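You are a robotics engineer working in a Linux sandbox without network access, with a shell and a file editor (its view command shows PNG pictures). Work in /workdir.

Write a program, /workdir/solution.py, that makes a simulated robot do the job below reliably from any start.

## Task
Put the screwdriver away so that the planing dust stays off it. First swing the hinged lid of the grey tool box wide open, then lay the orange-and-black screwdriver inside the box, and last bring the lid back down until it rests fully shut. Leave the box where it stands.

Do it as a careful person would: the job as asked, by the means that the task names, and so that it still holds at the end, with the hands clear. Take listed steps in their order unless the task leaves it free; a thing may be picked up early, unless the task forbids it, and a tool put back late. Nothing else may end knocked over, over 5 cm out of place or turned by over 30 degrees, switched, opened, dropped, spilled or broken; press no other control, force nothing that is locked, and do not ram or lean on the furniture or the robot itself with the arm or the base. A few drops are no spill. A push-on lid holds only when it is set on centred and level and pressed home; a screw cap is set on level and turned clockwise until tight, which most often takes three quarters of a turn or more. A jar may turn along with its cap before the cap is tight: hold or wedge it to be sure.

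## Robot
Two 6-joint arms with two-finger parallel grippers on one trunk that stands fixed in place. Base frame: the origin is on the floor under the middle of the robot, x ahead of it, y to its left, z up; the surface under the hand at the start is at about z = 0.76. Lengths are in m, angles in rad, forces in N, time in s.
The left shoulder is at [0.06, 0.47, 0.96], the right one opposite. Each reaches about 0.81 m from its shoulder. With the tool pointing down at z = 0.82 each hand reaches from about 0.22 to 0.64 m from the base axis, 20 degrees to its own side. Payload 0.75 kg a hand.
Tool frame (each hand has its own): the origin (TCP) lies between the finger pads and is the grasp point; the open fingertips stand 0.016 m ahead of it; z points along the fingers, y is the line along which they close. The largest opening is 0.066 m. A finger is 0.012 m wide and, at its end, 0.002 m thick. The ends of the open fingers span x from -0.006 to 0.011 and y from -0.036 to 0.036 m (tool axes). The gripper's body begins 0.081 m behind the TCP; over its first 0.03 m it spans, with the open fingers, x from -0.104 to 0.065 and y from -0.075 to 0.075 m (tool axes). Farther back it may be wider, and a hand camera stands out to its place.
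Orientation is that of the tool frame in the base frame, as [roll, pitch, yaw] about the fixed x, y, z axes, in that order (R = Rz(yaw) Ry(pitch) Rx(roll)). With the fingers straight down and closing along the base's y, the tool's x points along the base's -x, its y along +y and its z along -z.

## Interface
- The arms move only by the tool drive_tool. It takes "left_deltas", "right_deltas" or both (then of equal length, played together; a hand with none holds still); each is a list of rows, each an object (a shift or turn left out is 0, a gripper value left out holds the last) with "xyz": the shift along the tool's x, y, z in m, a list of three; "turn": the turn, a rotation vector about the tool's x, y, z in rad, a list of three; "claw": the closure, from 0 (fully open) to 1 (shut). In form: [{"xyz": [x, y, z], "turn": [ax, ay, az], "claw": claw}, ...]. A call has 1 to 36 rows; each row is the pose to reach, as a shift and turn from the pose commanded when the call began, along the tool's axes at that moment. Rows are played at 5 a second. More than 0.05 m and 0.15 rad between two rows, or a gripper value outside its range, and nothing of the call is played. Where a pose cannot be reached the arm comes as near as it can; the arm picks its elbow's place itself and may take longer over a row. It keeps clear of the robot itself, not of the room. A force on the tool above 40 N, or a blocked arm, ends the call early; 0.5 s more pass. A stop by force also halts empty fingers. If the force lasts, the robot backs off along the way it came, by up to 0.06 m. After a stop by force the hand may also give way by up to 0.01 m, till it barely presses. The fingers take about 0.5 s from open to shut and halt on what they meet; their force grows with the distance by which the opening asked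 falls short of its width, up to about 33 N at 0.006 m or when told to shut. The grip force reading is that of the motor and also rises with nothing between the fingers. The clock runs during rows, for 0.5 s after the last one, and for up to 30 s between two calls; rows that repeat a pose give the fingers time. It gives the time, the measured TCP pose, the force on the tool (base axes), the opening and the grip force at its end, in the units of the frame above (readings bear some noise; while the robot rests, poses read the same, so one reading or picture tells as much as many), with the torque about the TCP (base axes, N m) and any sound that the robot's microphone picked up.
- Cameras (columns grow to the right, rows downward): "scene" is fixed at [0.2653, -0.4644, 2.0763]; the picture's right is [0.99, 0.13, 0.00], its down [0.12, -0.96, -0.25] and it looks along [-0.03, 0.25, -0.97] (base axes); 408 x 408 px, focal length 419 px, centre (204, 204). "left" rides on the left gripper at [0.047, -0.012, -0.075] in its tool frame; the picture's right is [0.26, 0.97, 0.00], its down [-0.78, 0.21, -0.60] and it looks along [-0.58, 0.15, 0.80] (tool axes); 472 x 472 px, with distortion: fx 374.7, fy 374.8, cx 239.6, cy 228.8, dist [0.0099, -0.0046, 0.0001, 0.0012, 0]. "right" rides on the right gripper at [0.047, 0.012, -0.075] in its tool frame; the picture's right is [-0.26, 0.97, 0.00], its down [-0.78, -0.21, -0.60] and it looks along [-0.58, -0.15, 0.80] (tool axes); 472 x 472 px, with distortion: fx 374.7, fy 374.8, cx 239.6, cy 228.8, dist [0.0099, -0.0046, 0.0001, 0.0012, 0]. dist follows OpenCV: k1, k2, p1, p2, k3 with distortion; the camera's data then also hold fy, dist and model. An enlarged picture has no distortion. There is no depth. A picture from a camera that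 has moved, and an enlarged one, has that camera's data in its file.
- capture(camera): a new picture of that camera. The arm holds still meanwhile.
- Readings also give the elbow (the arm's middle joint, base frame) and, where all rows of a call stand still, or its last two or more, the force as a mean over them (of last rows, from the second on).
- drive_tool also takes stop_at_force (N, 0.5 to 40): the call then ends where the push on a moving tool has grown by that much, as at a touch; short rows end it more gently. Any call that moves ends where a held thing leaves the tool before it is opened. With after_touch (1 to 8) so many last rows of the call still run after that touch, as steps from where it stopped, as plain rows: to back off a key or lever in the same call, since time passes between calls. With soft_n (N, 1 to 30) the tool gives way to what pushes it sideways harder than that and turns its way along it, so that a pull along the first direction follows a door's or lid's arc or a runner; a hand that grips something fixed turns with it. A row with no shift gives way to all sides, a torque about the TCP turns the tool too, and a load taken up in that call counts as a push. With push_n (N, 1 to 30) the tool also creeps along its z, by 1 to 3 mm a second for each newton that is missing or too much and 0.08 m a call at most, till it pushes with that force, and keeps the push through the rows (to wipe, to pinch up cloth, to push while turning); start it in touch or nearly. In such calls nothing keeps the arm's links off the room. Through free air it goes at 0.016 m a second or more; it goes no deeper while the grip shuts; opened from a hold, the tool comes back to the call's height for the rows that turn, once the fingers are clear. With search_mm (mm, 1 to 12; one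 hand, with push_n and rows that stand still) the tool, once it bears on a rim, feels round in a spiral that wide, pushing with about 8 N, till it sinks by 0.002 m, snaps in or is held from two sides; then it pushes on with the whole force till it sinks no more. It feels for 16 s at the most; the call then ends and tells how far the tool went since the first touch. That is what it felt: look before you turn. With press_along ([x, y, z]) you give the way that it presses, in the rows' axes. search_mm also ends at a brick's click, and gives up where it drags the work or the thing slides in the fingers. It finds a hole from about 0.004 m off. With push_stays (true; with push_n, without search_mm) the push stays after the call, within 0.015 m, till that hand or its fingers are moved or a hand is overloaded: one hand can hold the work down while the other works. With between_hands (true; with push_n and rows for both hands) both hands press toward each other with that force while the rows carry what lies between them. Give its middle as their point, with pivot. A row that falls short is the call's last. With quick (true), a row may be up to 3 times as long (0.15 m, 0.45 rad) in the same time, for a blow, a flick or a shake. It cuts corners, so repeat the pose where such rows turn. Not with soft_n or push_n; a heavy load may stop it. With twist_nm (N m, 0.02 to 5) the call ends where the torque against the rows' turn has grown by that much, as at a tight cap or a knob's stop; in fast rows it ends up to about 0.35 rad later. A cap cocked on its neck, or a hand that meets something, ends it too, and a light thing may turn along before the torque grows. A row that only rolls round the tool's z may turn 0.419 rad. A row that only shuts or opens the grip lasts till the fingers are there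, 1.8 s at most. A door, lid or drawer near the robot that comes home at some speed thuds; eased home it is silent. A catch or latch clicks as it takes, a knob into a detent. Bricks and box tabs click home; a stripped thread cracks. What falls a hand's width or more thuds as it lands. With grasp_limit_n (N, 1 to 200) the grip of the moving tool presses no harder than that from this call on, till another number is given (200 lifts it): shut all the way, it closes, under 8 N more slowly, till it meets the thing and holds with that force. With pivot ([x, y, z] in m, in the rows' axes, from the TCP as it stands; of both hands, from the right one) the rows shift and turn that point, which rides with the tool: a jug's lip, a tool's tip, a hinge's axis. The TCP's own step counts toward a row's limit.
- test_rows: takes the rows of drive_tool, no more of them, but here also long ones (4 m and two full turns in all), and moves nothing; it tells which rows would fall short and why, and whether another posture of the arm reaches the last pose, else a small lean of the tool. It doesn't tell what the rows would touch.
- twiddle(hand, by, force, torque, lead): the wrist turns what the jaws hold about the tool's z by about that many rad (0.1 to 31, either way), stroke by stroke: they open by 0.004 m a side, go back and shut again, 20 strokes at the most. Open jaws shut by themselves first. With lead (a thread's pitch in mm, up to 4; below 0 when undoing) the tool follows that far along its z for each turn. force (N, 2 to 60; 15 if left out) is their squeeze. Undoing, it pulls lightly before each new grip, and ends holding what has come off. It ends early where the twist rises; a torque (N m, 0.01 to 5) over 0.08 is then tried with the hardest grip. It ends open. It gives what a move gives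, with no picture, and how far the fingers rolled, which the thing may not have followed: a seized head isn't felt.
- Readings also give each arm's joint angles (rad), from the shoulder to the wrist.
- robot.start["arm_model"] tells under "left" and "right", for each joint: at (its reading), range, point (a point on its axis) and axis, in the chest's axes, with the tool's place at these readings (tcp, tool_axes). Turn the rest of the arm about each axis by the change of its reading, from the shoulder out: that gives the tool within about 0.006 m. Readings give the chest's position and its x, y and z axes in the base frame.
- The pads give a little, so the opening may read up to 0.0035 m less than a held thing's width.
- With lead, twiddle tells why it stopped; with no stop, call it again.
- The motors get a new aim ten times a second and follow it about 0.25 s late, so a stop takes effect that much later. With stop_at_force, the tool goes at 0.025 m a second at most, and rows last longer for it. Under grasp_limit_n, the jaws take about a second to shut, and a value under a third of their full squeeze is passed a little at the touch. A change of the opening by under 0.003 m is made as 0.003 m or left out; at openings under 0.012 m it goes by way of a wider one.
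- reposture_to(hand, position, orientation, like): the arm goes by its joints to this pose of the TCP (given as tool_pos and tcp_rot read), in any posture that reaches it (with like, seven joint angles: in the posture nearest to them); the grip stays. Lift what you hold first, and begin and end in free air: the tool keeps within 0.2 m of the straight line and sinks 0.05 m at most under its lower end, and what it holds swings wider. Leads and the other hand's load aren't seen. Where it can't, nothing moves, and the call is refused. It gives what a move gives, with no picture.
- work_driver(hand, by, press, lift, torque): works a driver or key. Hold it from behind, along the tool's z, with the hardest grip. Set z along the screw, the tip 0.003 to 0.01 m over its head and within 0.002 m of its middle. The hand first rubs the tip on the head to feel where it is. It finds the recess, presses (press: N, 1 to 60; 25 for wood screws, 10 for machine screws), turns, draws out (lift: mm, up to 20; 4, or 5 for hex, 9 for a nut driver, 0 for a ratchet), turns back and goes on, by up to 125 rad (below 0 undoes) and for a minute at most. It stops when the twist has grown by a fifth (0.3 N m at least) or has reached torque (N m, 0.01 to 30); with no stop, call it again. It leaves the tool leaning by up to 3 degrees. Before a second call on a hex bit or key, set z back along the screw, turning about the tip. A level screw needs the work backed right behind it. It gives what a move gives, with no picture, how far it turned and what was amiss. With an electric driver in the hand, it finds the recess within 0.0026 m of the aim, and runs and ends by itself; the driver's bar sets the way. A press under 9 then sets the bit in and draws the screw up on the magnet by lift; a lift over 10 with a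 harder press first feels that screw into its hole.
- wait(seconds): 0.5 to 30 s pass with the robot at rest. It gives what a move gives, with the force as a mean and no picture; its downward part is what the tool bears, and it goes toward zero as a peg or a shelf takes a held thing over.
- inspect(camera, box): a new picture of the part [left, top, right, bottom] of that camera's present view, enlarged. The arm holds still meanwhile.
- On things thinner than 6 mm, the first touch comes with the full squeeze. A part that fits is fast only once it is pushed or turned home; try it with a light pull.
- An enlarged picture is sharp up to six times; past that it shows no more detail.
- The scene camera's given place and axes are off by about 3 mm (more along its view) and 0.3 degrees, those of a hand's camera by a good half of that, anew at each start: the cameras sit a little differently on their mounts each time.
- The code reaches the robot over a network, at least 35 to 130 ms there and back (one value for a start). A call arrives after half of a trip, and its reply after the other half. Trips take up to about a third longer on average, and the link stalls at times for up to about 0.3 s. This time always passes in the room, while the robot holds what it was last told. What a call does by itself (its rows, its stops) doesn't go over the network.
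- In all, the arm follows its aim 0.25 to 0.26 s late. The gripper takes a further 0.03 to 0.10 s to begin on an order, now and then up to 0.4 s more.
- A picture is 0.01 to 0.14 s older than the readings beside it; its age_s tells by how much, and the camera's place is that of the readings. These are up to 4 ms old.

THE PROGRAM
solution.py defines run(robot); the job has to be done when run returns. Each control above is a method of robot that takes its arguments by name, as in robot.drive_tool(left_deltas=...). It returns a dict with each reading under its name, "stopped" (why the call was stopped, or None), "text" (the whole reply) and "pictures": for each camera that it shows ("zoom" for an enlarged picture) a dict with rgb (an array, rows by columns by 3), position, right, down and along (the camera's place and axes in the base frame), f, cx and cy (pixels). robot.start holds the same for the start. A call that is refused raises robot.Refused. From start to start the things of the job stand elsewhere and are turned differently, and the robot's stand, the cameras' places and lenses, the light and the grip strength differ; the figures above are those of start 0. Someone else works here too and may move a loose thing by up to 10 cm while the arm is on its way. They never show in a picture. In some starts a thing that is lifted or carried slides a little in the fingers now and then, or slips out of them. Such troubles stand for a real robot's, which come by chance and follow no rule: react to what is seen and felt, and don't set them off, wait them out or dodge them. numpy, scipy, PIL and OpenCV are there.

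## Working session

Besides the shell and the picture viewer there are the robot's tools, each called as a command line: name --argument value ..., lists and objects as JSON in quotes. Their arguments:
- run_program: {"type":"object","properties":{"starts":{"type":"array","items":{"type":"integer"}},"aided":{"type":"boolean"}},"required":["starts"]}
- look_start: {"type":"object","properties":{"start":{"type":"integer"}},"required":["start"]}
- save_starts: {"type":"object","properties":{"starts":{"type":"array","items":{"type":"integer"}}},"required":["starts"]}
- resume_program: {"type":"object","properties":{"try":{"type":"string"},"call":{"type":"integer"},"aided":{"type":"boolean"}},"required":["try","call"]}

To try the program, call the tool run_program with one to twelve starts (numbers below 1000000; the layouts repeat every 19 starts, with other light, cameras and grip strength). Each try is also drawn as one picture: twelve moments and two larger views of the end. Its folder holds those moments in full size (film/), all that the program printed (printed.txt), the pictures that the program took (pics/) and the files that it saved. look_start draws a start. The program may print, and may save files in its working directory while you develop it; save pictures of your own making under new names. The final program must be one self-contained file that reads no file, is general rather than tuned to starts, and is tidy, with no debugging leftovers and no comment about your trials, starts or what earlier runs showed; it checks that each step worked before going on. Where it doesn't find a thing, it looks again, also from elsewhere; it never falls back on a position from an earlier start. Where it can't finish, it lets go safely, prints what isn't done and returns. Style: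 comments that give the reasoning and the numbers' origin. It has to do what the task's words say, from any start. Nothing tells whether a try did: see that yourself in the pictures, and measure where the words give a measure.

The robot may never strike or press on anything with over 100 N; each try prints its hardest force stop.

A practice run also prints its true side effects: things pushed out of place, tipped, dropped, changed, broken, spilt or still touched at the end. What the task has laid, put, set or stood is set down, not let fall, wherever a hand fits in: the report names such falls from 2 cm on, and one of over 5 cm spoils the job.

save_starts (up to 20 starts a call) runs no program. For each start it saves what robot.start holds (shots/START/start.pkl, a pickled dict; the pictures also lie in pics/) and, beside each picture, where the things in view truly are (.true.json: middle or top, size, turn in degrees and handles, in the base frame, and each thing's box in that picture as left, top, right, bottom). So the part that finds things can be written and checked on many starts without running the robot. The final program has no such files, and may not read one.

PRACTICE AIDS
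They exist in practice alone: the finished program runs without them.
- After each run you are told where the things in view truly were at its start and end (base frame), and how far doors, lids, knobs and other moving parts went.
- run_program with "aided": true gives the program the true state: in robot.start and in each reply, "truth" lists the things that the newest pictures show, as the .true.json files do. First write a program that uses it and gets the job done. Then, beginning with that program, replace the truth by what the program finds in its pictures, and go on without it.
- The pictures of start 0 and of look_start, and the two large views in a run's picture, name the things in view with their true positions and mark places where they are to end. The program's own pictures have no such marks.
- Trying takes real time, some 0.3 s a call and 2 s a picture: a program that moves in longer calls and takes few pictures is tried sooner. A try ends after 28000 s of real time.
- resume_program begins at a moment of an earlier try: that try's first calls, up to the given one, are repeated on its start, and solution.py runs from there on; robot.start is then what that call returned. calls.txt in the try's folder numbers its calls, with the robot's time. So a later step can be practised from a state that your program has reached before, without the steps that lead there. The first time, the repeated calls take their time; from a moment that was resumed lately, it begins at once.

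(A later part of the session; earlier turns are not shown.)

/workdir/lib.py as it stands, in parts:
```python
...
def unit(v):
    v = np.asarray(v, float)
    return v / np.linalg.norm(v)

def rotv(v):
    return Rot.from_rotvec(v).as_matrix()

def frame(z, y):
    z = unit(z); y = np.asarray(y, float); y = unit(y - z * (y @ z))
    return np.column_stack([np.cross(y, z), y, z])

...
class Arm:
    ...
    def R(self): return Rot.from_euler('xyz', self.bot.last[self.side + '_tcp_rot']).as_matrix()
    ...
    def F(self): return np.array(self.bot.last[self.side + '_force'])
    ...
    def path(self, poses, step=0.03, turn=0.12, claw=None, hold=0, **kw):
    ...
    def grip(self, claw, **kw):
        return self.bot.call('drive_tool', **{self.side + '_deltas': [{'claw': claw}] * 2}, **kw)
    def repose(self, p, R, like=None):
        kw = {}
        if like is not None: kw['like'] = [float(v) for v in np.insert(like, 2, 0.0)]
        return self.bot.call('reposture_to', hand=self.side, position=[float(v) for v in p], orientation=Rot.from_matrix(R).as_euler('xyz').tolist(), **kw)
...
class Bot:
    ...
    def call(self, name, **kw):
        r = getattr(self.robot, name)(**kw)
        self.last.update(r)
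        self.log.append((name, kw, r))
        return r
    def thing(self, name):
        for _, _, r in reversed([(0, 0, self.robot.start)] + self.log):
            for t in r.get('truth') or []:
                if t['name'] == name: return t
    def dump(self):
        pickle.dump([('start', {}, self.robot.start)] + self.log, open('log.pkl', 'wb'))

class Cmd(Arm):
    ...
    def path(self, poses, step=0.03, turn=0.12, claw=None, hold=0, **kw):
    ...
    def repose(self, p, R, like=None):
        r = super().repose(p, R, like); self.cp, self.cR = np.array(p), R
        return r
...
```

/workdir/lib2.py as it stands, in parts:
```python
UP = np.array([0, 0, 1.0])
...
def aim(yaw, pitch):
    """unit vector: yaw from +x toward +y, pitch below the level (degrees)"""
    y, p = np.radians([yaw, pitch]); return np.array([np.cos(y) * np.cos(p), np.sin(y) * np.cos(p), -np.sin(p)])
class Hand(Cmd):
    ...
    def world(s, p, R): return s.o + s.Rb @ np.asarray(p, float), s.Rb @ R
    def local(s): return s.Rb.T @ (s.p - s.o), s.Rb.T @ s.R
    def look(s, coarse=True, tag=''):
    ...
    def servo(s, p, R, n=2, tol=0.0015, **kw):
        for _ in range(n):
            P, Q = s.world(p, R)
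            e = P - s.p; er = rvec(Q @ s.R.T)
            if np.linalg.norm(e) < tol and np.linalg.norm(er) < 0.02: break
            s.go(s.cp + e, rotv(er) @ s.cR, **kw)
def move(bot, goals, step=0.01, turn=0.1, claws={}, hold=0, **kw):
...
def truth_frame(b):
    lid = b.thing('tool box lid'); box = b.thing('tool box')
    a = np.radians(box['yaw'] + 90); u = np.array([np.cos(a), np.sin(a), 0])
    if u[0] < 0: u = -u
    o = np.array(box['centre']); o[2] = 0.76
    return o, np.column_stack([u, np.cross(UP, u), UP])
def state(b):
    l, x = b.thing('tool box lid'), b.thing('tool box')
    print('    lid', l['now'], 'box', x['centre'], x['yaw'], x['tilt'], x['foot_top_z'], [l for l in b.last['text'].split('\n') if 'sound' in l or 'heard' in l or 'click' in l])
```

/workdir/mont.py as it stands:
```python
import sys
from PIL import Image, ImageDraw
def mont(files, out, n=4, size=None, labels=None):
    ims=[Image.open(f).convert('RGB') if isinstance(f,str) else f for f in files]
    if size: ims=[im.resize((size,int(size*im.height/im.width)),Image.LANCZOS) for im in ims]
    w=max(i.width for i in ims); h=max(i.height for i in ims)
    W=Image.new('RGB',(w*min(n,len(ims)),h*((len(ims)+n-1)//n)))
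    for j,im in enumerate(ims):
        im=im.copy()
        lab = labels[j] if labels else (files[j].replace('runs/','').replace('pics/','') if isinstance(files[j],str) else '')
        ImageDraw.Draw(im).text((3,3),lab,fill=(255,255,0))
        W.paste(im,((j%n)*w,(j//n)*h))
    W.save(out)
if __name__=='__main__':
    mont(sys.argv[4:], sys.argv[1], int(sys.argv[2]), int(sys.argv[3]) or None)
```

```bash
cd /workdir; cat > exp12.py <<'E'
def run(robot):
    b = Bot(robot); A, B = Hand(b, 'left'), Hand(b, 'right')
    try: go(b, A, B)
    finally: b.dump()
def go(b, A, B):
    b.call('capture', camera='scene')
    def say(t):
        for H in (A, B): print(t, H.side[0], 'tcp', (H.local()[0] * 1000).round(1), 'cmd-p', ((H.cp - H.p) * 1000).round(1), 'F', H.F, H.gap)
        state(b)
    def both(dy, dz, dx=0, **kw):
        move(b, {H: (H.cp + H.Rb @ np.array([dx, -s * dy, dz]), H.cR) for H, s in ((A, 1), (B, -1))}, **kw)
    for name, pitch, roll, zz, claw in (('lid, open, cam up', 30, 180, 0.155, 0.0), ('body, open, cam up', 30, 180, 0.09, 0.0), ('lid, level', 2, 180, 0.15, 0.5)):
        print(name)
        for H, s in ((A, 1), (B, -1)):
            H.o, H.Rb = truth_frame(b)
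            z = aim(-90 * s, pitch); R = frame(z, np.cross(UP, z)) @ rotv([0, 0, s * np.radians(roll)])
            p = np.array([0, s * 0.235, zz]) - z * 0.016
            P, Q = H.world(p, R); H.repose(P + UP * 0.1, Q); H.grip(claw); H.go(P, Q)
        for k in range(16):
            both(0.004, 0, step=0.004)
            if A.F[1] - B.F[1] > 40: break
        say('squeezed')
        b.call('capture', camera='right')
        both(0, 0, 0.02, step=0.004); say('fwd')
        both(0, 0, -0.03, step=0.015); say('back fast')
        b.call('capture', camera='right')
        both(-0.07, 0); both(0, 0.1)
E
cat lib.py visx.py lib2.py exp12.py > solution.py
```

```text
(no output)
```

run_program --starts '[10]' --aided true

```text
start 10: the program ran to its end; ended at 88 s after 77 calls; force stops 0; side effects: none; picture: runs/019_start10/film.png
truly, at the start (base frame, m): tool box lid middle [0.393, 0.015, 0.927], turned to -0.0 degrees (shut 0.0, open 105.0); cross screwdriver middle [0.417, -0.255, 0.775], turned 172.0 degrees; tool box middle [0.394, 0.015, 0.821], turned -87.0 degrees
truly, at the end (base frame, m): tool box lid middle [0.403, 0.011, 0.927], turned to -0.0 degrees (shut 0.0, open 105.0); cross screwdriver middle [0.417, -0.255, 0.775], turned 172.0 degrees; tool box middle [0.404, 0.011, 0.822], turned -87.0 degrees; taped cord splice middle [0.701, -0.398, 0.767], turned 138.0 degrees
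truly, parts that move: tool box lid turns from 0 (shut) to 105 (open) degrees: -0 at the start, -0 to -0 on the way, -0 at the end
lid, open, cam up
squeezed l tcp [  4.4 212.6 155.8] cmd-p [ -3.6 -15.9   7.2] F [-10.   26.1   5.4] 0.0657
squeezed r tcp [   2.5 -210.9  156.1] cmd-p [-3.2 13.9  6.9] F [ -9.5 -19.2   4.5] 0.0657
    lid -0.0 box [0.394, 0.015, 0.822] -87.0 0 [0.76, 0.883] []
fwd l tcp [ 24.2 211.5 155.1] cmd-p [ -3.4 -14.9   7.9] F [-12.5  21.3   4. ] 0.0657
fwd r tcp [  24.9 -211.7  156. ] cmd-p [-5.6 14.6  7. ] F [-14.2 -18.    3. ] 0.0657
    lid -0.0 box [0.394, 0.014, 0.822] -87.0 0 [0.76, 0.883] []
back fast l tcp [ -2.2 212.5 147.9] cmd-p [ -7.  -16.   15.1] F [12.5 20.  -3.8] 0.0657
back fast r tcp [  -2.7 -212.8  145.1] cmd-p [-8.1 15.6 17.9] F [ 14.1 -14.1  -3.2] 0.0657
    lid -0.0 box [0.394, 0.014, 0.822] -87.0 0 [0.76, 0.883] []
body, open, cam up
squeezed l tcp [  3.3 213.7  88.9] cmd-p [ -2.4 -17.    9.1] F [-9.2 27.1  5.5] 0.0657
squeezed r tcp [   1.5 -213.5   89.5] cmd-p [-2.4 16.5  8.5] F [-10.1 -21.2   4. ] 0.0657
    lid -0.0 box [0.394, 0.011, 0.822] -87.0 0 [0.76, 0.883] []
fwd l tcp [ 23.4 213.   88.4] cmd-p [ -2.5 -16.3   9.6] F [-12.4  22.9   4.9] 0.0657
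fwd r tcp [  23.4 -213.9   87.7] cmd-p [-4.3 16.9 10.3] F [-13.8 -20.6   4.6] 0.0657
    lid -0.0 box [0.394, 0.01, 0.822] -87.0 0 [0.76, 0.883] []
back fast l tcp [ -7.1 213.1  78.8] cmd-p [ -2.1 -16.3  19.2] F [ 11.7  19.4 -12.2] 0.0657
back fast r tcp [  -6.5 -213.7   77.2] cmd-p [-4.4 16.6 20.8] F [ 14.2 -15.6 -11.6] 0.0657
    lid -0.0 box [0.394, 0.01, 0.822] -87.0 0 [0.76, 0.883] []
lid, level
squeezed l tcp [  2.9 205.7 147.5] cmd-p [ -2.3 -10.9   3.1] F [-11.4  21.2   8.7] 0.0333
squeezed r tcp [   2.  -207.4  146.9] cmd-p [-2.7 12.3  3.7] F [ -8.8 -20.8   7. ] 0.0336
    lid -0.0 box [0.399, 0.011, 0.822] -87.0 0 [0.76, 0.883] []
fwd l tcp [ 23.5 205.7 147.2] cmd-p [ -2.9 -10.8   3.4] F [-12.7  18.6   8. ] 0.033
fwd r tcp [  21.7 -206.6  146.5] cmd-p [-2.3 11.5  4.1] F [-13.9 -19.2   8.1] 0.0333
    lid -0.0 box [0.42, 0.012, 0.822] -88.0 0 [0.76, 0.883] []
back fast l tcp [  4.  206.1 144.6] cmd-p [-13.4 -11.8   6. ] F [12.6 13.6 -2.6] 0.0321
back fast r tcp [   4.3 -207.8  144.3] cmd-p [-15.   12.1   6.3] F [ 14.9 -11.3  -2. ] 0.0321
    lid -0.0 box [0.407, 0.011, 0.822] -87.0 0 [0.76, 0.883] []
```

```bash
cd /workdir; head -12 runs/019_start10/printed.txt | cut -c1-150; python3 mont.py view/m.png 3 420 $(ls runs/019_start10/pics/*right.png | tail -6)
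```

```text
lid, open, cam up
squeezed l tcp [  4.4 212.6 155.8] cmd-p [ -3.6 -15.9   7.2] F [-10.   26.1   5.4] 0.0657
squeezed r tcp [   2.5 -210.9  156.1] cmd-p [-3.2 13.9  6.9] F [ -9.5 -19.2   4.5] 0.0657
    lid -0.0 box [0.394, 0.015, 0.822] -87.0 0 [0.76, 0.883] []
fwd l tcp [ 24.2 211.5 155.1] cmd-p [ -3.4 -14.9   7.9] F [-12.5  21.3   4. ] 0.0657
fwd r tcp [  24.9 -211.7  156. ] cmd-p [-5.6 14.6  7. ] F [-14.2 -18.    3. ] 0.0657
    lid -0.0 box [0.394, 0.014, 0.822] -87.0 0 [0.76, 0.883] []
back fast l tcp [ -2.2 212.5 147.9] cmd-p [ -7.  -16.   15.1] F [12.5 20.  -3.8] 0.0657
back fast r tcp [  -2.7 -212.8  145.1] cmd-p [-8.1 15.6 17.9] F [ 14.1 -14.1  -3.2] 0.0657
    lid -0.0 box [0.394, 0.014, 0.822] -87.0 0 [0.76, 0.883] []
body, open, cam up
squeezed l tcp [  3.3 213.7  88.9] cmd-p [ -2.4 -17.    9.1] F [-9.2 27.1  5.5] 0.0657
```

View /workdir/view/m.png

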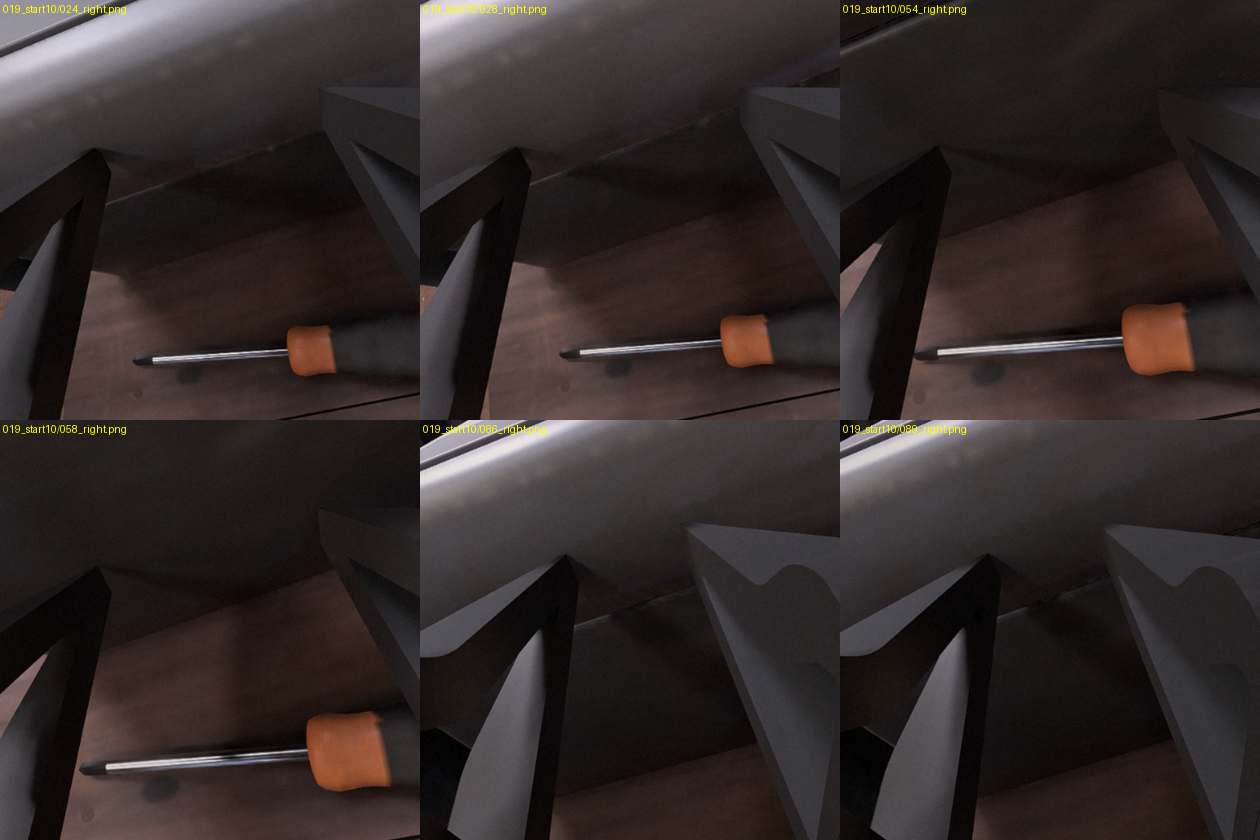

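```bash
cd /workdir
cat > exp12.py <<'E'
def run(robot):
    b = Bot(robot); A, B = Hand(b, 'left'), Hand(b, 'right')
    try: go(b, A, B)
    finally: b.dump()
def go(b, A, B):
    b.call('capture', camera='scene')
    def say(t):
        x = b.thing('tool box')
        print(t, 'dz', ((A.cp - A.p)[2] * 1000).round(1), ((B.cp - B.p)[2] * 1000).round(1), 'F', A.F, B.F, 'pitch', np.degrees(np.arcsin([-A.R[2, 2], -B.R[2, 2]])).round(1), x['centre'], x['tilt'], b.thing('tool box lid')['now'])
    def both(dy, dz, dx=0, **kw):
        move(b, {H: (H.cp + H.Rb @ np.array([dx, -s * dy, dz]), H.cR) for H, s in ((A, 1), (B, -1))}, **kw)
    last = None
    for pitch, roll, claw in ((0, 0, .5), (7, 0, .5), (13, 0, .5), (0, 90, 1), (8, 90, 1), (15, 90, 1), (7, 180, .5), (14, 180, .5)):
        print('pitch', pitch, 'roll', roll)
        goal = {}
        for H, s in ((A, 1), (B, -1)):
            H.o, H.Rb = truth_frame(b)
            z = aim(-90 * s, pitch); R = frame(z, np.cross(UP, z)) @ rotv([0, 0, s * np.radians(roll)])
            p = np.array([0, s * 0.225, 0.162]) - z * 0.016
            goal[H] = P, Q = H.world(p, R)
            if roll != last: H.repose(P + UP * 0.1 + H.Rb[:, 1] * s * 0.03, Q); H.grip(claw)
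        last = roll
        move(b, goal, step=0.02); both(0.02, 0, step=0.005)
        for k in range(16):
            both(0.004, 0, step=0.004)
            if A.F[1] - B.F[1] > 40: break
        both(0, -0.01, step=0.004); say('  down')
        both(0, 0.035, step=0.004); say('  up')
        both(0, -0.03, step=0.004)
        both(-0.05, 0); both(0, 0.05, step=0.025)
E
cat lib.py visx.py lib2.py exp12.py > solution.py
```

```text
(no output)
```

run_program --starts '[10]' --aided true

```text
start 10: the program ran to its end; ended at 177 s after 130 calls; force stops 2, the hardest at 40 N; side effects: tool box was pushed out of place; picture: runs/020_start10/film.png
truly, at the start (base frame, m): tool box lid middle [0.393, 0.015, 0.927], turned to -0.0 degrees (shut 0.0, open 105.0); cross screwdriver middle [0.417, -0.255, 0.775], turned 172.0 degrees; tool box middle [0.394, 0.015, 0.821], turned -87.0 degrees
truly, at the end (base frame, m): tool box lid middle [0.449, 0.017, 0.927], turned to -0.0 degrees (shut 0.0, open 105.0); cross screwdriver middle [0.417, -0.255, 0.775], turned 172.0 degrees; tool box middle [0.45, 0.017, 0.822], turned -90.0 degrees; taped cord splice middle [0.701, -0.398, 0.767], turned 138.0 degrees
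truly, parts that move: tool box lid turns from 0 (shut) to 105 (open) degrees: -0 at the start, -0 to 0.1 on the way, -0 at the end
pitch 0 roll 0
solution.py:346: UserWarning: Gimbal lock detected. Setting third angle to zero since it is not possible to uniquely determine all angles.
  if roll != last: H.repose(P + UP * 0.1 + H.Rb[:, 1] * s * 0.03, Q); H.grip(claw)
  down dz -6.7 -6.8 F [-13.3  23.4  17.6] [-15.9 -24.1  19.5] pitch [-0.8 -0.7] [0.402, 0.016, 0.822] 0 -0.0
  up dz 23.1 28.6 F [  9.6  15.2 -21.6] [ 14.1 -13.7 -22. ] pitch [1.4 1.6] [0.403, 0.016, 0.824] 1 0.1
pitch 7 roll 0
  down dz -5.6 -5.4 F [-13.6  23.9  18.3] [-14.1 -22.8  16.7] pitch [6.3 6.5] [0.411, 0.015, 0.822] 0 -0.0
  up dz 27.6 29.9 F [  7.6  15.6 -20.9] [  9.9 -12.1 -20.1] pitch [8.8 8.7] [0.41, 0.015, 0.822] 0 0.1
pitch 13 roll 0
  down dz -5.7 -5.6 F [-13.6  24.4  17.3] [-15.  -22.9  16.9] pitch [12.5 12.7] [0.42, 0.014, 0.822] 0 -0.0
  up dz 27.8 30.4 F [  2.6  14.7 -19.8] [  4.3 -14.5 -17.3] pitch [15.  14.6] [0.417, 0.014, 0.822] 0 0.1
pitch 0 roll 90
  down dz -6.3 -5.4 F [-13.   25.9  17.2] [-13.3 -24.8  15.6] pitch [-0.8 -0.6] [0.435, 0.015, 0.822] 0 -0.0
  up dz 26.7 29.8 F [ 12.5  19.8 -21.6] [ 15.6 -17.1 -21.1] pitch [1.6 1.4] [0.435, 0.015, 0.822] 0 0.1
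pitch 8 roll 90
  down dz -5.5 -5.6 F [-15.1  21.8  15.8] [-16.3 -22.1  15.2] pitch [7.3 7.6] [0.442, 0.015, 0.822] 0 -0.0
  up dz 28.2 30.2 F [  8.   14.2 -18.7] [  7.7 -12.4 -17.3] pitch [9.6 9.5] [0.441, 0.014, 0.822] 0 0.0
pitch 15 roll 90
  down dz -5.0 -3.9 F [-16.8  26.9  16.5] [-23.9 -24.7  16. ] pitch [14.7 15. ] [0.448, 0.016, 0.821] 0 -0.0
  up dz 28.7 32.1 F [  3.7  16.6 -15.6] [ -1.1 -12.5 -15.1] pitch [16.5 16.5] [0.447, 0.016, 0.822] 0 0.0
pitch 7 roll 180
  down dz 0.0 0.0 F [ 1.5  1.3 -0.8] [-1.5 -1.1 -0.1] pitch [7.2 7.3] [0.451, 0.017, 0.822] 0 -0.0
  up dz 10.0 10.5 F [ 6.4 -0.3 -8.2] [ 7.3  1.6 -9.6] pitch [7.3 7.5] [0.451, 0.017, 0.822] 0 -0.0
pitch 14 roll 180
  down dz 0.0 0.0 F [-0.6  0.2  1.2] [-0.5 -0.6  0. ] pitch [13.8 13.9] [0.45, 0.017, 0.822] 0 -0.0
  up dz 13.6 12.1 F [ 0.3 -1.2 -9.6] [ 0.4  0.  -9.3] pitch [14.2 14.2] [0.45, 0.017, 0.822] 0 -0.0
```

```bash
cd /workdir; sed -i 's/for pitch, roll, claw in (.*):/for pitch, roll, claw in ((0, 0, .5), (7, 0, .5), (13, 0, .5), (18, 0, .5), (2, 90, 1), (9, 90, 1), (15, 90, 1)):/; s/0.225, 0.162/0.225, 0.106/; s/both(0, 0.035, step=0.004); say(.  up.)/both(0, 0.025, step=0.004); say("  up")/; s/both(0, -0.03, step=0.004)/both(0, -0.018, step=0.004)/; s/both(0.004, 0, step=0.004)/both(0.004, 0, -0.0006, step=0.004)/; s/> 40: break/> 36: break/' exp12.py; cat lib.py visx.py lib2.py exp12.py > solution.py
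```

```text
(no output)
```

run_program --starts '[10]' --aided true

```text
start 10: the program ran to its end; ended at 140 s after 103 calls; force stops 0; side effects: none; picture: runs/021_start10/film.png
truly, at the start (base frame, m): tool box lid middle [0.393, 0.015, 0.927], turned to -0.0 degrees (shut 0.0, open 105.0); cross screwdriver middle [0.417, -0.255, 0.775], turned 172.0 degrees; tool box middle [0.394, 0.015, 0.821], turned -87.0 degrees
truly, at the end (base frame, m): tool box lid middle [0.424, 0.006, 0.927], turned to -0.0 degrees (shut 0.0, open 105.0); cross screwdriver middle [0.417, -0.255, 0.775], turned 172.0 degrees; tool box middle [0.425, 0.006, 0.821], turned -90.0 degrees; taped cord splice middle [0.701, -0.398, 0.767], turned 138.0 degrees
truly, parts that move: tool box lid turns from 0 (shut) to 105 (open) degrees: -0 at the start, -0 to -0 on the way, -0 at the end
pitch 0 roll 0
solution.py:346: UserWarning: Gimbal lock detected. Setting third angle to zero since it is not possible to uniquely determine all angles.
  if roll != last: H.repose(P + UP * 0.1 + H.Rb[:, 1] * s * 0.03, Q); H.grip(claw)
  down dz -6.1 -5.2 F [-12.5  23.2  19.9] [-13.  -21.8  18.7] pitch [-0.6 -0.3] [0.399, 0.015, 0.822] 0 -0.0
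  up dz 18.8 21.3 F [  9.4  13.6 -20.5] [ 10.5 -12.9 -18.2] pitch [0.9 1. ] [0.399, 0.015, 0.822] 0 -0.0
pitch 7 roll 0
  down dz -5.0 -3.2 F [-12.1  22.4  18.2] [-13.2 -19.7  16.5] pitch [6.3 6.9] [0.404, 0.014, 0.822] 0 -0.0
  up dz 19.9 23.0 F [ 11.5  13.6 -18.9] [ 12.  -11.2 -18.6] pitch [7.9 8.3] [0.403, 0.014, 0.822] 0 -0.0
pitch 13 roll 0
  down dz -5.4 -3.2 F [-13.1  23.9  18.8] [-14.1 -21.9  16.8] pitch [12.4 12.9] [0.407, 0.012, 0.822] 0 -0.0
  up dz 19.6 23.1 F [ 13.1  13.6 -16.4] [ 12.2 -11.8 -17.1] pitch [14.1 14.1] [0.407, 0.012, 0.822] 0 -0.0
pitch 18 roll 0
  down dz -4.7 7.3 F [-10.4  22.7  15.9] [ -8.9 -17.6   5.3] pitch [17.5 19.1] [0.409, 0.009, 0.822] 0 -0.0
  up dz 20.2 22.7 F [ 11.6  14.3 -16. ] [  5.3 -14.7 -11.4] pitch [19.3 19.3] [0.409, 0.009, 0.822] 0 -0.0
pitch 2 roll 90
  down dz -5.7 -4.9 F [-12.2  22.9  18.6] [-15.2 -23.9  19.4] pitch [1.2 1.6] [0.417, 0.009, 0.822] 0 -0.0
  up dz 18.5 21.0 F [ 11.5  13.4 -15.9] [ 11.9 -12.1 -17.7] pitch [2.6 3. ] [0.416, 0.009, 0.822] 0 -0.0
pitch 9 roll 90
  down dz -4.3 -3.9 F [-13.5  23.9  18. ] [-13.7 -22.   18.1] pitch [8.5 8.7] [0.422, 0.008, 0.822] 0 -0.0
  up dz 20.1 22.1 F [ 13.4  12.6 -16.8] [  9.1 -12.4 -15.1] pitch [10.   9.9] [0.421, 0.008, 0.822] 0 -0.0
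pitch 15 roll 90
  down dz -4.3 -1.9 F [-13.3  22.   16.7] [-16.  -23.6  17.3] pitch [14.6 14.9] [0.426, 0.006, 0.822] 0 -0.0
  up dz 20.2 21.5 F [ 13.6  13.9 -14.9] [ 12.7 -12.6 -12.5] pitch [15.9 15.9] [0.426, 0.006, 0.822] 0 -0.0
```

```bash
cd /workdir
cat > exp13.py <<'E'
def run(robot):
    b = Bot(robot); A, B = Hand(b, 'left'), Hand(b, 'right')
    try: go(b, A, B)
    finally: b.dump()
def go(b, A, B):
    b.call('capture', camera='scene')
    A.o, A.Rb = truth_frame(b); B.o, B.Rb = truth_frame(b)
    def say(t):
        x = b.thing('tool box')
        print(t, 'A', ((A.cp - A.p) * 1000).round(0), A.F, A.gap, 'B', ((B.cp - B.p) * 1000).round(0), B.F, 'Bz', B.p[2], x['centre'], x['yaw'], x['tilt'], 'lid', b.thing('tool box lid')['now'], [l for l in b.last['text'].split('\n') if 'sound' in l or 'hear' in l or 'click' in l], b.last['stopped'] or '')
    zB = aim(90, 8); RB = frame(zB, np.cross(UP, zB))
    tipB = np.array([-0.068, -0.2, 0.108]); pB = tipB - zB * 0.016
    B.repose(*B.world(pB + [0, -0.07, 0.12], RB)); B.go(*B.world(pB + [0, -0.06, 0.01], RB))
    B.look()
    zA = aim(0, 22); dn = unit(-UP + zA * zA[2]); RA = frame(zA, dn)
    tipA = np.array([-0.104, -0.015, 0.121]); pA = tipA - zA * 0.016 - dn * 0.033
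    A.repose(*A.world(pA + [-0.08, 0, 0.10], RA)); A.go(*A.world(pA + [-0.07, 0, 0.02], RA))
    A.look()
    A.servo(pA + [-0.025, 0, 0], RA); A.look(False)
    A.servo(pA + [-0.008, 0, 0], RA); A.look(False)
    B.servo(pB + [0, -0.02, 0], RB); B.look(False)
    B.grip(0.6)
    B.servo(pB + [0, -0.003, 0], RB)
    A.servo(pA + [-0.001, 0, 0], RA, step=0.004); A.look(False); say('in')
    A.grip(1.0); say('pinched')
    def both(a, bb, **kw): move(b, {A: (A.cp + A.Rb @ np.array(a), A.cR), B: (B.cp + B.Rb @ np.array(bb), B.cR)}, **kw)
    both([0, -0.004, 0.008], [0, 0.008, 0], step=0.003); say('touch')
    both([0, -0.006, 0.005], [-0.002, 0.011, -0.004], step=0.003); say('squeeze')
    for k in range(1, 9):
        both([0, -0.001, 0.008], [0, 0.0012, -0.003], step=0.003); say(str(k))
        if b.thing('tool box lid')['now'] > 1 or b.last['stopped'] or b.thing('tool box')['tilt'] > 3: break
    for c in ('left', 'right', 'scene'): b.call('capture', camera=c)
E
cat lib.py visx.py lib2.py exp13.py > solution.py
```

```text
(no output)
```

run_program --starts '[8,10]' --aided true

```text
start 8: the program ran to its end; ended at 32 s after 33 calls; force stops 1, the hardest at 40 N; side effects: tool box is still touched; tool box lid is still touched; picture: runs/022_start8/film.png
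truly, at the start (base frame, m): tool box lid middle [0.364, -0.022, 0.927], turned to -0.0 degrees (shut 0.0, open 105.0); cross screwdriver middle [0.313, -0.323, 0.775], turned -18.0 degrees; tool box middle [0.365, -0.022, 0.821], turned -87.0 degrees
truly, at the end (base frame, m): tool box lid middle [0.371, -0.016, 0.94], turned to 6.5 degrees (shut 0.0, open 105.0); cross screwdriver middle [0.313, -0.323, 0.775], turned -18.0 degrees; tool box middle [0.366, -0.016, 0.822], turned -86.0 degrees; taped cord splice middle [0.651, -0.398, 0.767], turned 138.0 degrees
truly, parts that move: tool box lid turns from 0 (shut) to 105 (open) degrees: -0 at the start, -0 to 6.5 on the way, 6.5 at the end
  look right  x [11.7  8.7 12. ] [-0.5 -0.9  1.9] share 0.78 sd [2.3 4.2 1.5] tcp [ -59.6 -266.9  132.2]
  look left  x [ 3.   7.2 -9.4] [0.5 3.7 1.9] share 0.74 sd [0.5 0.4 0.4] tcp [-175.8   -7.1  166.5]
  look left  x [ 3.6 -1.   2.3] [0.1 0.6 0.4] share 0.70 sd [0.6 0.3 0.5] tcp [-127.3  -16.4  158.7]
  look left  x [0.7 0.  0.6] [-0.1 -0.1  0.2] share 0.68 sd [0.5 0.3 0.5] tcp [-114.5  -14.8  157.1]
  look right  x [-1.5 -1.8  1. ] [0.3 0.2 0.3] share 0.67 sd [1.1 3.  0.6] tcp [ -68.8 -237.1  110.6]
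  look left  x [-0.5 -0.4  0.9] [-0.   0.1 -0.3] share 0.67 sd [0.5 0.3 0.5] tcp [-107.8  -15.8  154.3]
in A [ 2. -1. 17.] [ -0.8 -13.4  -2.5] 0.0659 B [2. 1. 3.] [-0.6 -1.9  1.9] Bz 0.8552 [0.365, -0.022, 0.821] -87.0 0 lid -0.0 [] 
pinched A [ 2. -1. 16.] [-2.  -5.7 -0.1] 0.0592 B [2. 1. 3.] [-1.1 -1.4  0.8] Bz 0.8551 [0.365, -0.022, 0.822] -87.0 0 lid 0.0 [] 
touch A [ 0. -4. 22.] [-1.  23.5 -3.2] 0.0592 B [1. 3. 3.] [-4.3 -8.9  3.4] Bz 0.8555 [0.366, -0.022, 0.822] -87.0 0 lid 0.1 [] 
squeeze A [0. 0. 0.] [-0.6 -1.3 -0.2] 0.0592 B [0. 0. 0.] [0.2 1.5 0.6] Bz 0.8558 [0.369, -0.017, 0.823] -86.0 1 lid 0.1 [] stopped in row 4 (left hand): the force on the tool passed its limit at 40 N (the readings are from after the stop); the commanded pose is now the measured one
1 A [-0. -1.  8.] [ 1.5  6.9 -5.7] 0.0592 B [ 1.  1. -2.] [-2.5 -0.8  7.8] Bz 0.855 [0.369, -0.017, 0.823] -86.0 1 lid 0.1 [] 
2 A [-1. -2. 15.] [ 2.5 16.6 -9.7] 0.0592 B [ 1.  2. -2.] [-4.3 -2.6  8.5] Bz 0.8522 [0.368, -0.017, 0.823] -86.0 1 lid 0.1 [] 
3 A [-2. -4. 21.] [  2.2  16.  -11.9] 0.0589 B [ 1.  2. -3.] [-9.1 -2.7  8.4] Bz 0.85 [0.367, -0.017, 0.824] -87.0 2 lid 0.1 [] 
4 A [-2. -5. 27.] [  1.5  12.2 -14. ] 0.0589 B [ 1.  3. -4.] [-8.4 -6.7 11.2] Bz 0.8477 [0.367, -0.017, 0.825] -87.0 2 lid 0.1 [] 
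5 A [-3. -6. 33.] [  0.9   9.4 -17.1] 0.0586 B [ 1.  3. -4.] [-8.9 -8.5 13.2] Bz 0.8453 [0.366, -0.016, 0.827] -87.0 3 lid 0.1 [] 
6 A [-2. -6. 27.] [ -0.6  11.4 -12.1] 0.0573 B [ 0.  5. -1.] [-7.4 -9.7  5. ] Bz 0.8385 [0.365, -0.016, 0.823] -86.0 1 lid 6.2 []

start 10: the program ran to its end; ended at 34 s after 35 calls; force stops 0; side effects: tool box is still touched; picture: runs/022_start10/film.png
truly, at the start (base frame, m): tool box lid middle [0.393, 0.015, 0.927], turned to -0.0 degrees (shut 0.0, open 105.0); cross screwdriver middle [0.417, -0.255, 0.775], turned 172.0 degrees; tool box middle [0.394, 0.015, 0.821], turned -87.0 degrees
truly, at the end (base frame, m): tool box lid middle [0.417, 0.027, 0.927], turned to -0.0 degrees (shut 0.0, open 105.0); cross screwdriver middle [0.417, -0.255, 0.775], turned 172.0 degrees; tool box middle [0.418, 0.027, 0.822], turned -87.0 degrees; taped cord splice middle [0.701, -0.398, 0.767], turned 138.0 degrees
truly, parts that move: tool box lid turns from 0 (shut) to 105 (open) degrees: -0 at the start, -0 to -0 on the way, -0 at the end
  look right  x [ 7.2  6.4 -1.3] [-0.4  0.5 -2. ] share 0.86 sd [2.3 5.5 1.2] tcp [ -65.1 -270.6  118.9]
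  look left  x [ 4.  15.6  6.6] [-1.6  1.3  2.5] share 0.69 sd [1.  0.6 0.9] tcp [-174.2    0.4  182.8]
  look left  x [ 6.   3.3 -7.6] [ 1.2 -0.   1.5] share 0.72 sd [0.6 0.4 0.5] tcp [-128.   -13.3  148.7]
  look left  x [ 2.5 -2.   2.7] [-0.2  0.8  0.8] share 0.36 sd [0.8 1.  0.7] tcp [-108.2  -16.   150.8]
  look right  x [-3.4 -2.9 -4.2] [ 1.1 -0.9 -0.6] share 0.68 sd [1.  3.2 0.7] tcp [ -72.  -239.9  106.5]
  look left  x [-2.1 -2.7 -1.4] [ 0.2 -0.2 -0.1] share 0.38 sd [0.8 2.  0.9] tcp [-102.9  -14.7  156.9]
in A [ 1. -3. 28.] [ 1.5 -7.6 -8.3] 0.066 B [ 5.  2. 12.] [ -2.3  -1.1 -10.5] Bz 0.8716 [0.417, 0.015, 0.822] -86.0 0 lid -0.0 [] 
pinched A [-1. -1.  3.] [ 0.1 -2.5  3.5] 0.0 B [ 5.  2. 12.] [-1.8 -0.9 -9.6] Bz 0.872 [0.417, 0.015, 0.822] -86.0 0 lid -0.0 [] 
touch A [-1. -3.  9.] [-0.2 15.   1.8] 0.0 B [ 5.  3. 11.] [-2.8 -2.7 -8. ] Bz 0.8726 [0.417, 0.015, 0.822] -86.0 0 lid -0.0 [] 
squeeze A [-1. -3.  7.] [ 0.2 17.4  2. ] 0.0 B [2. 4. 7.] [-3.4 -7.3 -1.1] Bz 0.873 [0.417, 0.019, 0.822] -86.0 0 lid -0.0 [] 
1 A [-1. -3. 12.] [-0.2 13.3 -0.3] 0.0 B [2. 4. 3.] [-7.1 -7.1  4.3] Bz 0.8731 [0.418, 0.02, 0.822] -86.0 0 lid -0.0 [] 
2 A [-1. -2. 16.] [ 0.6 10.  -2.5] 0.0 B [1. 4. 1.] [-9.6 -8.3  8.6] Bz 0.8728 [0.418, 0.022, 0.822] -86.0 0 lid -0.0 [] 
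3 A [-1. -2. 20.] [ 0.3  6.6 -3.7] 0.0 B [0. 4. 1.] [-8.7 -7.4  9.7] Bz 0.8692 [0.418, 0.023, 0.822] -86.0 0 lid -0.0 [] 
4 A [-0. -1. 24.] [ 0.7  4.2 -5.9] 0.0 B [0. 4. 0.] [-7.2 -8.3 10.6] Bz 0.867 [0.418, 0.023, 0.822] -86.0 0 lid -0.0 [] 
5 A [-0. -1. 29.] [ 1.1 -0.4 -7.6] 0.0 B [0. 4. 1.] [-8.1 -9.4 10.6] Bz 0.8635 [0.418, 0.024, 0.822] -86.0 0 lid -0.0 [] 
6 A [-1. -1. 30.] [ 0.9 -0.9 -9.5] 0.0 B [0. 4. 1.] [-7.8 -8.4 11.1] Bz 0.8604 [0.418, 0.025, 0.822] -87.0 0 lid -0.0 [] 
7 A [-1. -0. 30.] [ 0.9 -0.3 -8.5] 0.0 B [0. 4. 1.] [-7.2 -6.8 10.2] Bz 0.8579 [0.418, 0.026, 0.822] -87.0 0 lid -0.0 [] 
8 A [-1.  0. 30.] [ 0.7 -0.7 -8.1] 0.0 B [ 0.  4. -0.] [-7.3 -7.6 10.1] Bz 0.8557 [0.418, 0.027, 0.822] -87.0 0 lid -0.0 []
```

```bash
cd /workdir
python3 - <<'E'
s=open('exp13.py').read()
s=s[:s.index("    for c in ('left', 'right', 'scene')")]
s+='''    B.go(B.cp + B.Rb @ np.array([0, -0.06, 0.02])); say('B off')
    H = np.array([0.106, 0, 0.124])
    def swing(deg, turn):
        p, R = A.Rb.T @ (A.cp - A.o), A.Rb.T @ A.cR
        A.path([A.world(H + rotv([0, np.radians(deg * k / 4), 0]) @ (p - H), rotv([0, np.radians(turn * k / 4), 0]) @ R) for k in range(1, 5)], step=0.006)
    for k in range(3):
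        swing(8, 8); say('swing'); A.say()
    b.call('capture', camera='left'); b.call('capture', camera='right')
    A.grip(0); say('open')
    A.go(A.cp + A.Rb @ np.array([0.01, 0, -0.015]), step=0.005); say('lower')
    b.call('wait', seconds=2); say('wait')
    A.go(A.cp + A.Rb @ np.array([-0.06, 0, -0.02]), step=0.005); say('out')
    b.call('wait', seconds=2); say('wait')
    for c in ('left', 'right', 'scene'): b.call('capture', camera=c)
'''
open('exp14.py','w').write(s)
E
cat lib.py visx.py lib2.py exp14.py > solution.py
```

```text
(no output)
```

run_program --starts '[8]' --aided true

```text
start 8: the program ran to its end; ended at 48 s after 43 calls; force stops 1, the hardest at 40 N; side effects: none; picture: runs/023_start8/film.png
truly, at the start (base frame, m): tool box lid middle [0.364, -0.022, 0.927], turned to -0.0 degrees (shut 0.0, open 105.0); cross screwdriver middle [0.313, -0.323, 0.775], turned -18.0 degrees; tool box middle [0.365, -0.022, 0.821], turned -87.0 degrees
truly, at the end (base frame, m): tool box lid middle [0.366, -0.023, 0.931], turned to 2.3 degrees (shut 0.0, open 105.0); cross screwdriver middle [0.313, -0.323, 0.775], turned -18.0 degrees; tool box middle [0.365, -0.023, 0.822], turned -86.0 degrees; taped cord splice middle [0.651, -0.398, 0.767], turned 138.0 degrees
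truly, parts that move: tool box lid turns from 0 (shut) to 105 (open) degrees: -0 at the start, -0 to 20.6 on the way, 2.3 at the end
. 22.] [  1.7   9.8 -12.5] 0.0589 B [ 1.  2. -3.] [-5.4 -3.3  8.8] Bz 0.8575 [0.369, -0.016, 0.823] -87.0 1 lid 0.1 [] 
4 A [-2. -5. 28.] [  1.8  12.4 -15.4] 0.0589 B [ 1.  2. -3.] [-7.9 -6.  11.4] Bz 0.8549 [0.368, -0.015, 0.825] -87.0 2 lid 0.1 [] 
5 A [-3. -6. 33.] [  0.8  11.8 -17.7] 0.0586 B [ 0.  3. -4.] [-9.3 -7.9 12.1] Bz 0.8527 [0.368, -0.015, 0.826] -87.0 3 lid 0.1 [] 
6 A [-2. -6. 27.] [  0.1  11.  -11.5] 0.057 B [ 0.  5. -1.] [ -9.9 -12.7  10. ] Bz 0.8464 [0.368, -0.015, 0.822] -86.0 0 lid 6.5 [] 
B off A [-2. -5. 23.] [ -0.2   4.8 -12.1] 0.0566 B [ 0. -0.  4.] [  8.4   1.5 -13.8] Bz 0.8629 [0.367, -0.017, 0.822] -86.0 0 lid 7.6 [] 
swing A [-0. -1. 24.] [ 0.3 -1.  -9.5] 0.0563 B [ 1. -0.  4.] [  6.4   1.9 -12.6] Bz 0.8632 [0.365, -0.022, 0.822] -86.0 0 lid 15.7 [] 
 l t 34.2 p [ 0.2667 -0.0514  0.9822] cmd-p [-0.3 -1.2 23.5] rot [-1.2 -0.  -0.8] F [ 0.3 -1.  -9.5] gap 0.0563 q [ 1.52  0.73  1.08 -1.12  1.48 -2.95] 
  !! ['left hand out of reach, approached as far as the arm can: row 5 (row 5: joint 6 at its end (1 is at the shoulder); short by 0.004 m and 0.017 rad)']
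swing A [0. 0. 0.] [  1.5  -3.  -12.3] 0.056 B [ 1. -0.  4.] [  5.5   1.  -12.2] Bz 0.8634 [0.365, -0.023, 0.822] -86.0 0 lid 19.7 [] 
 l t 35.9 p [ 0.2738 -0.051   0.9958] cmd-p [0. 0. 0.] rot [0. 0. 0.] F [  1.5  -3.  -12.3] gap 0.056 q [ 1.49  0.7   1.04 -1.04  1.48 -3.02] 
  !! ['left hand out of reach, approached as far as the arm can: row 2 (row 2: joint 6 at its end (1 is at the shoulder); short by 0.006 m and 0.017 rad)']
swing A [0. 0. 0.] [  2.8 -20.6  -5.9] 0.056 B [ 1. -0.  4.] [  5.2   0.9 -11.7] Bz 0.8633 [0.365, -0.023, 0.822] -86.0 0 lid 20.6 [] 
 l t 36.9 p [ 0.2756 -0.0505  0.9988] cmd-p [0. 0. 0.] rot [0. 0. 0.] F [  2.8 -20.6  -5.9] gap 0.056 q [ 1.48  0.7   1.04 -1.03  1.47 -3.04] 
open A [ 2.  1. -1.] [  1.  -11.5  -6.4] 0.0659 B [ 1. -0.  4.] [  4.1   1.4 -12.2] Bz 0.8634 [0.365, -0.023, 0.822] -86.0 0 lid 19.3 [] 
lower A [ 10.   4. -13.] [ -2.2 -21.4   1.4] 0.0659 B [ 1. -0.  3.] [  3.7   0.6 -11.1] Bz 0.8636 [0.365, -0.023, 0.822] -86.0 0 lid 19.1 [] 
wait A [ 10.   4. -13.] [ -1.7 -18.3  -0.1] 0.0659 B [ 1. -0.  3.] [ 3.5  1.2 -9.9] Bz 0.864 [0.365, -0.023, 0.822] -86.0 0 lid 19.1 [] 
out A [  1.   2. -23.] [  0.7 -13.1   2.3] 0.0659 B [ 2. -0.  3.] [ 1.8  0.7 -9.2] Bz 0.8643 [0.365, -0.023, 0.822] -86.0 0 lid 2.3 [] 
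wait A [  1.   2. -22.] [ -0.1 -10.2   0.9] 0.0659 B [ 2. -0.  3.] [ 2.   0.5 -9. ] Bz 0.8645 [0.365, -0.023, 0.822] -86.0 0 lid 2.3 []
```

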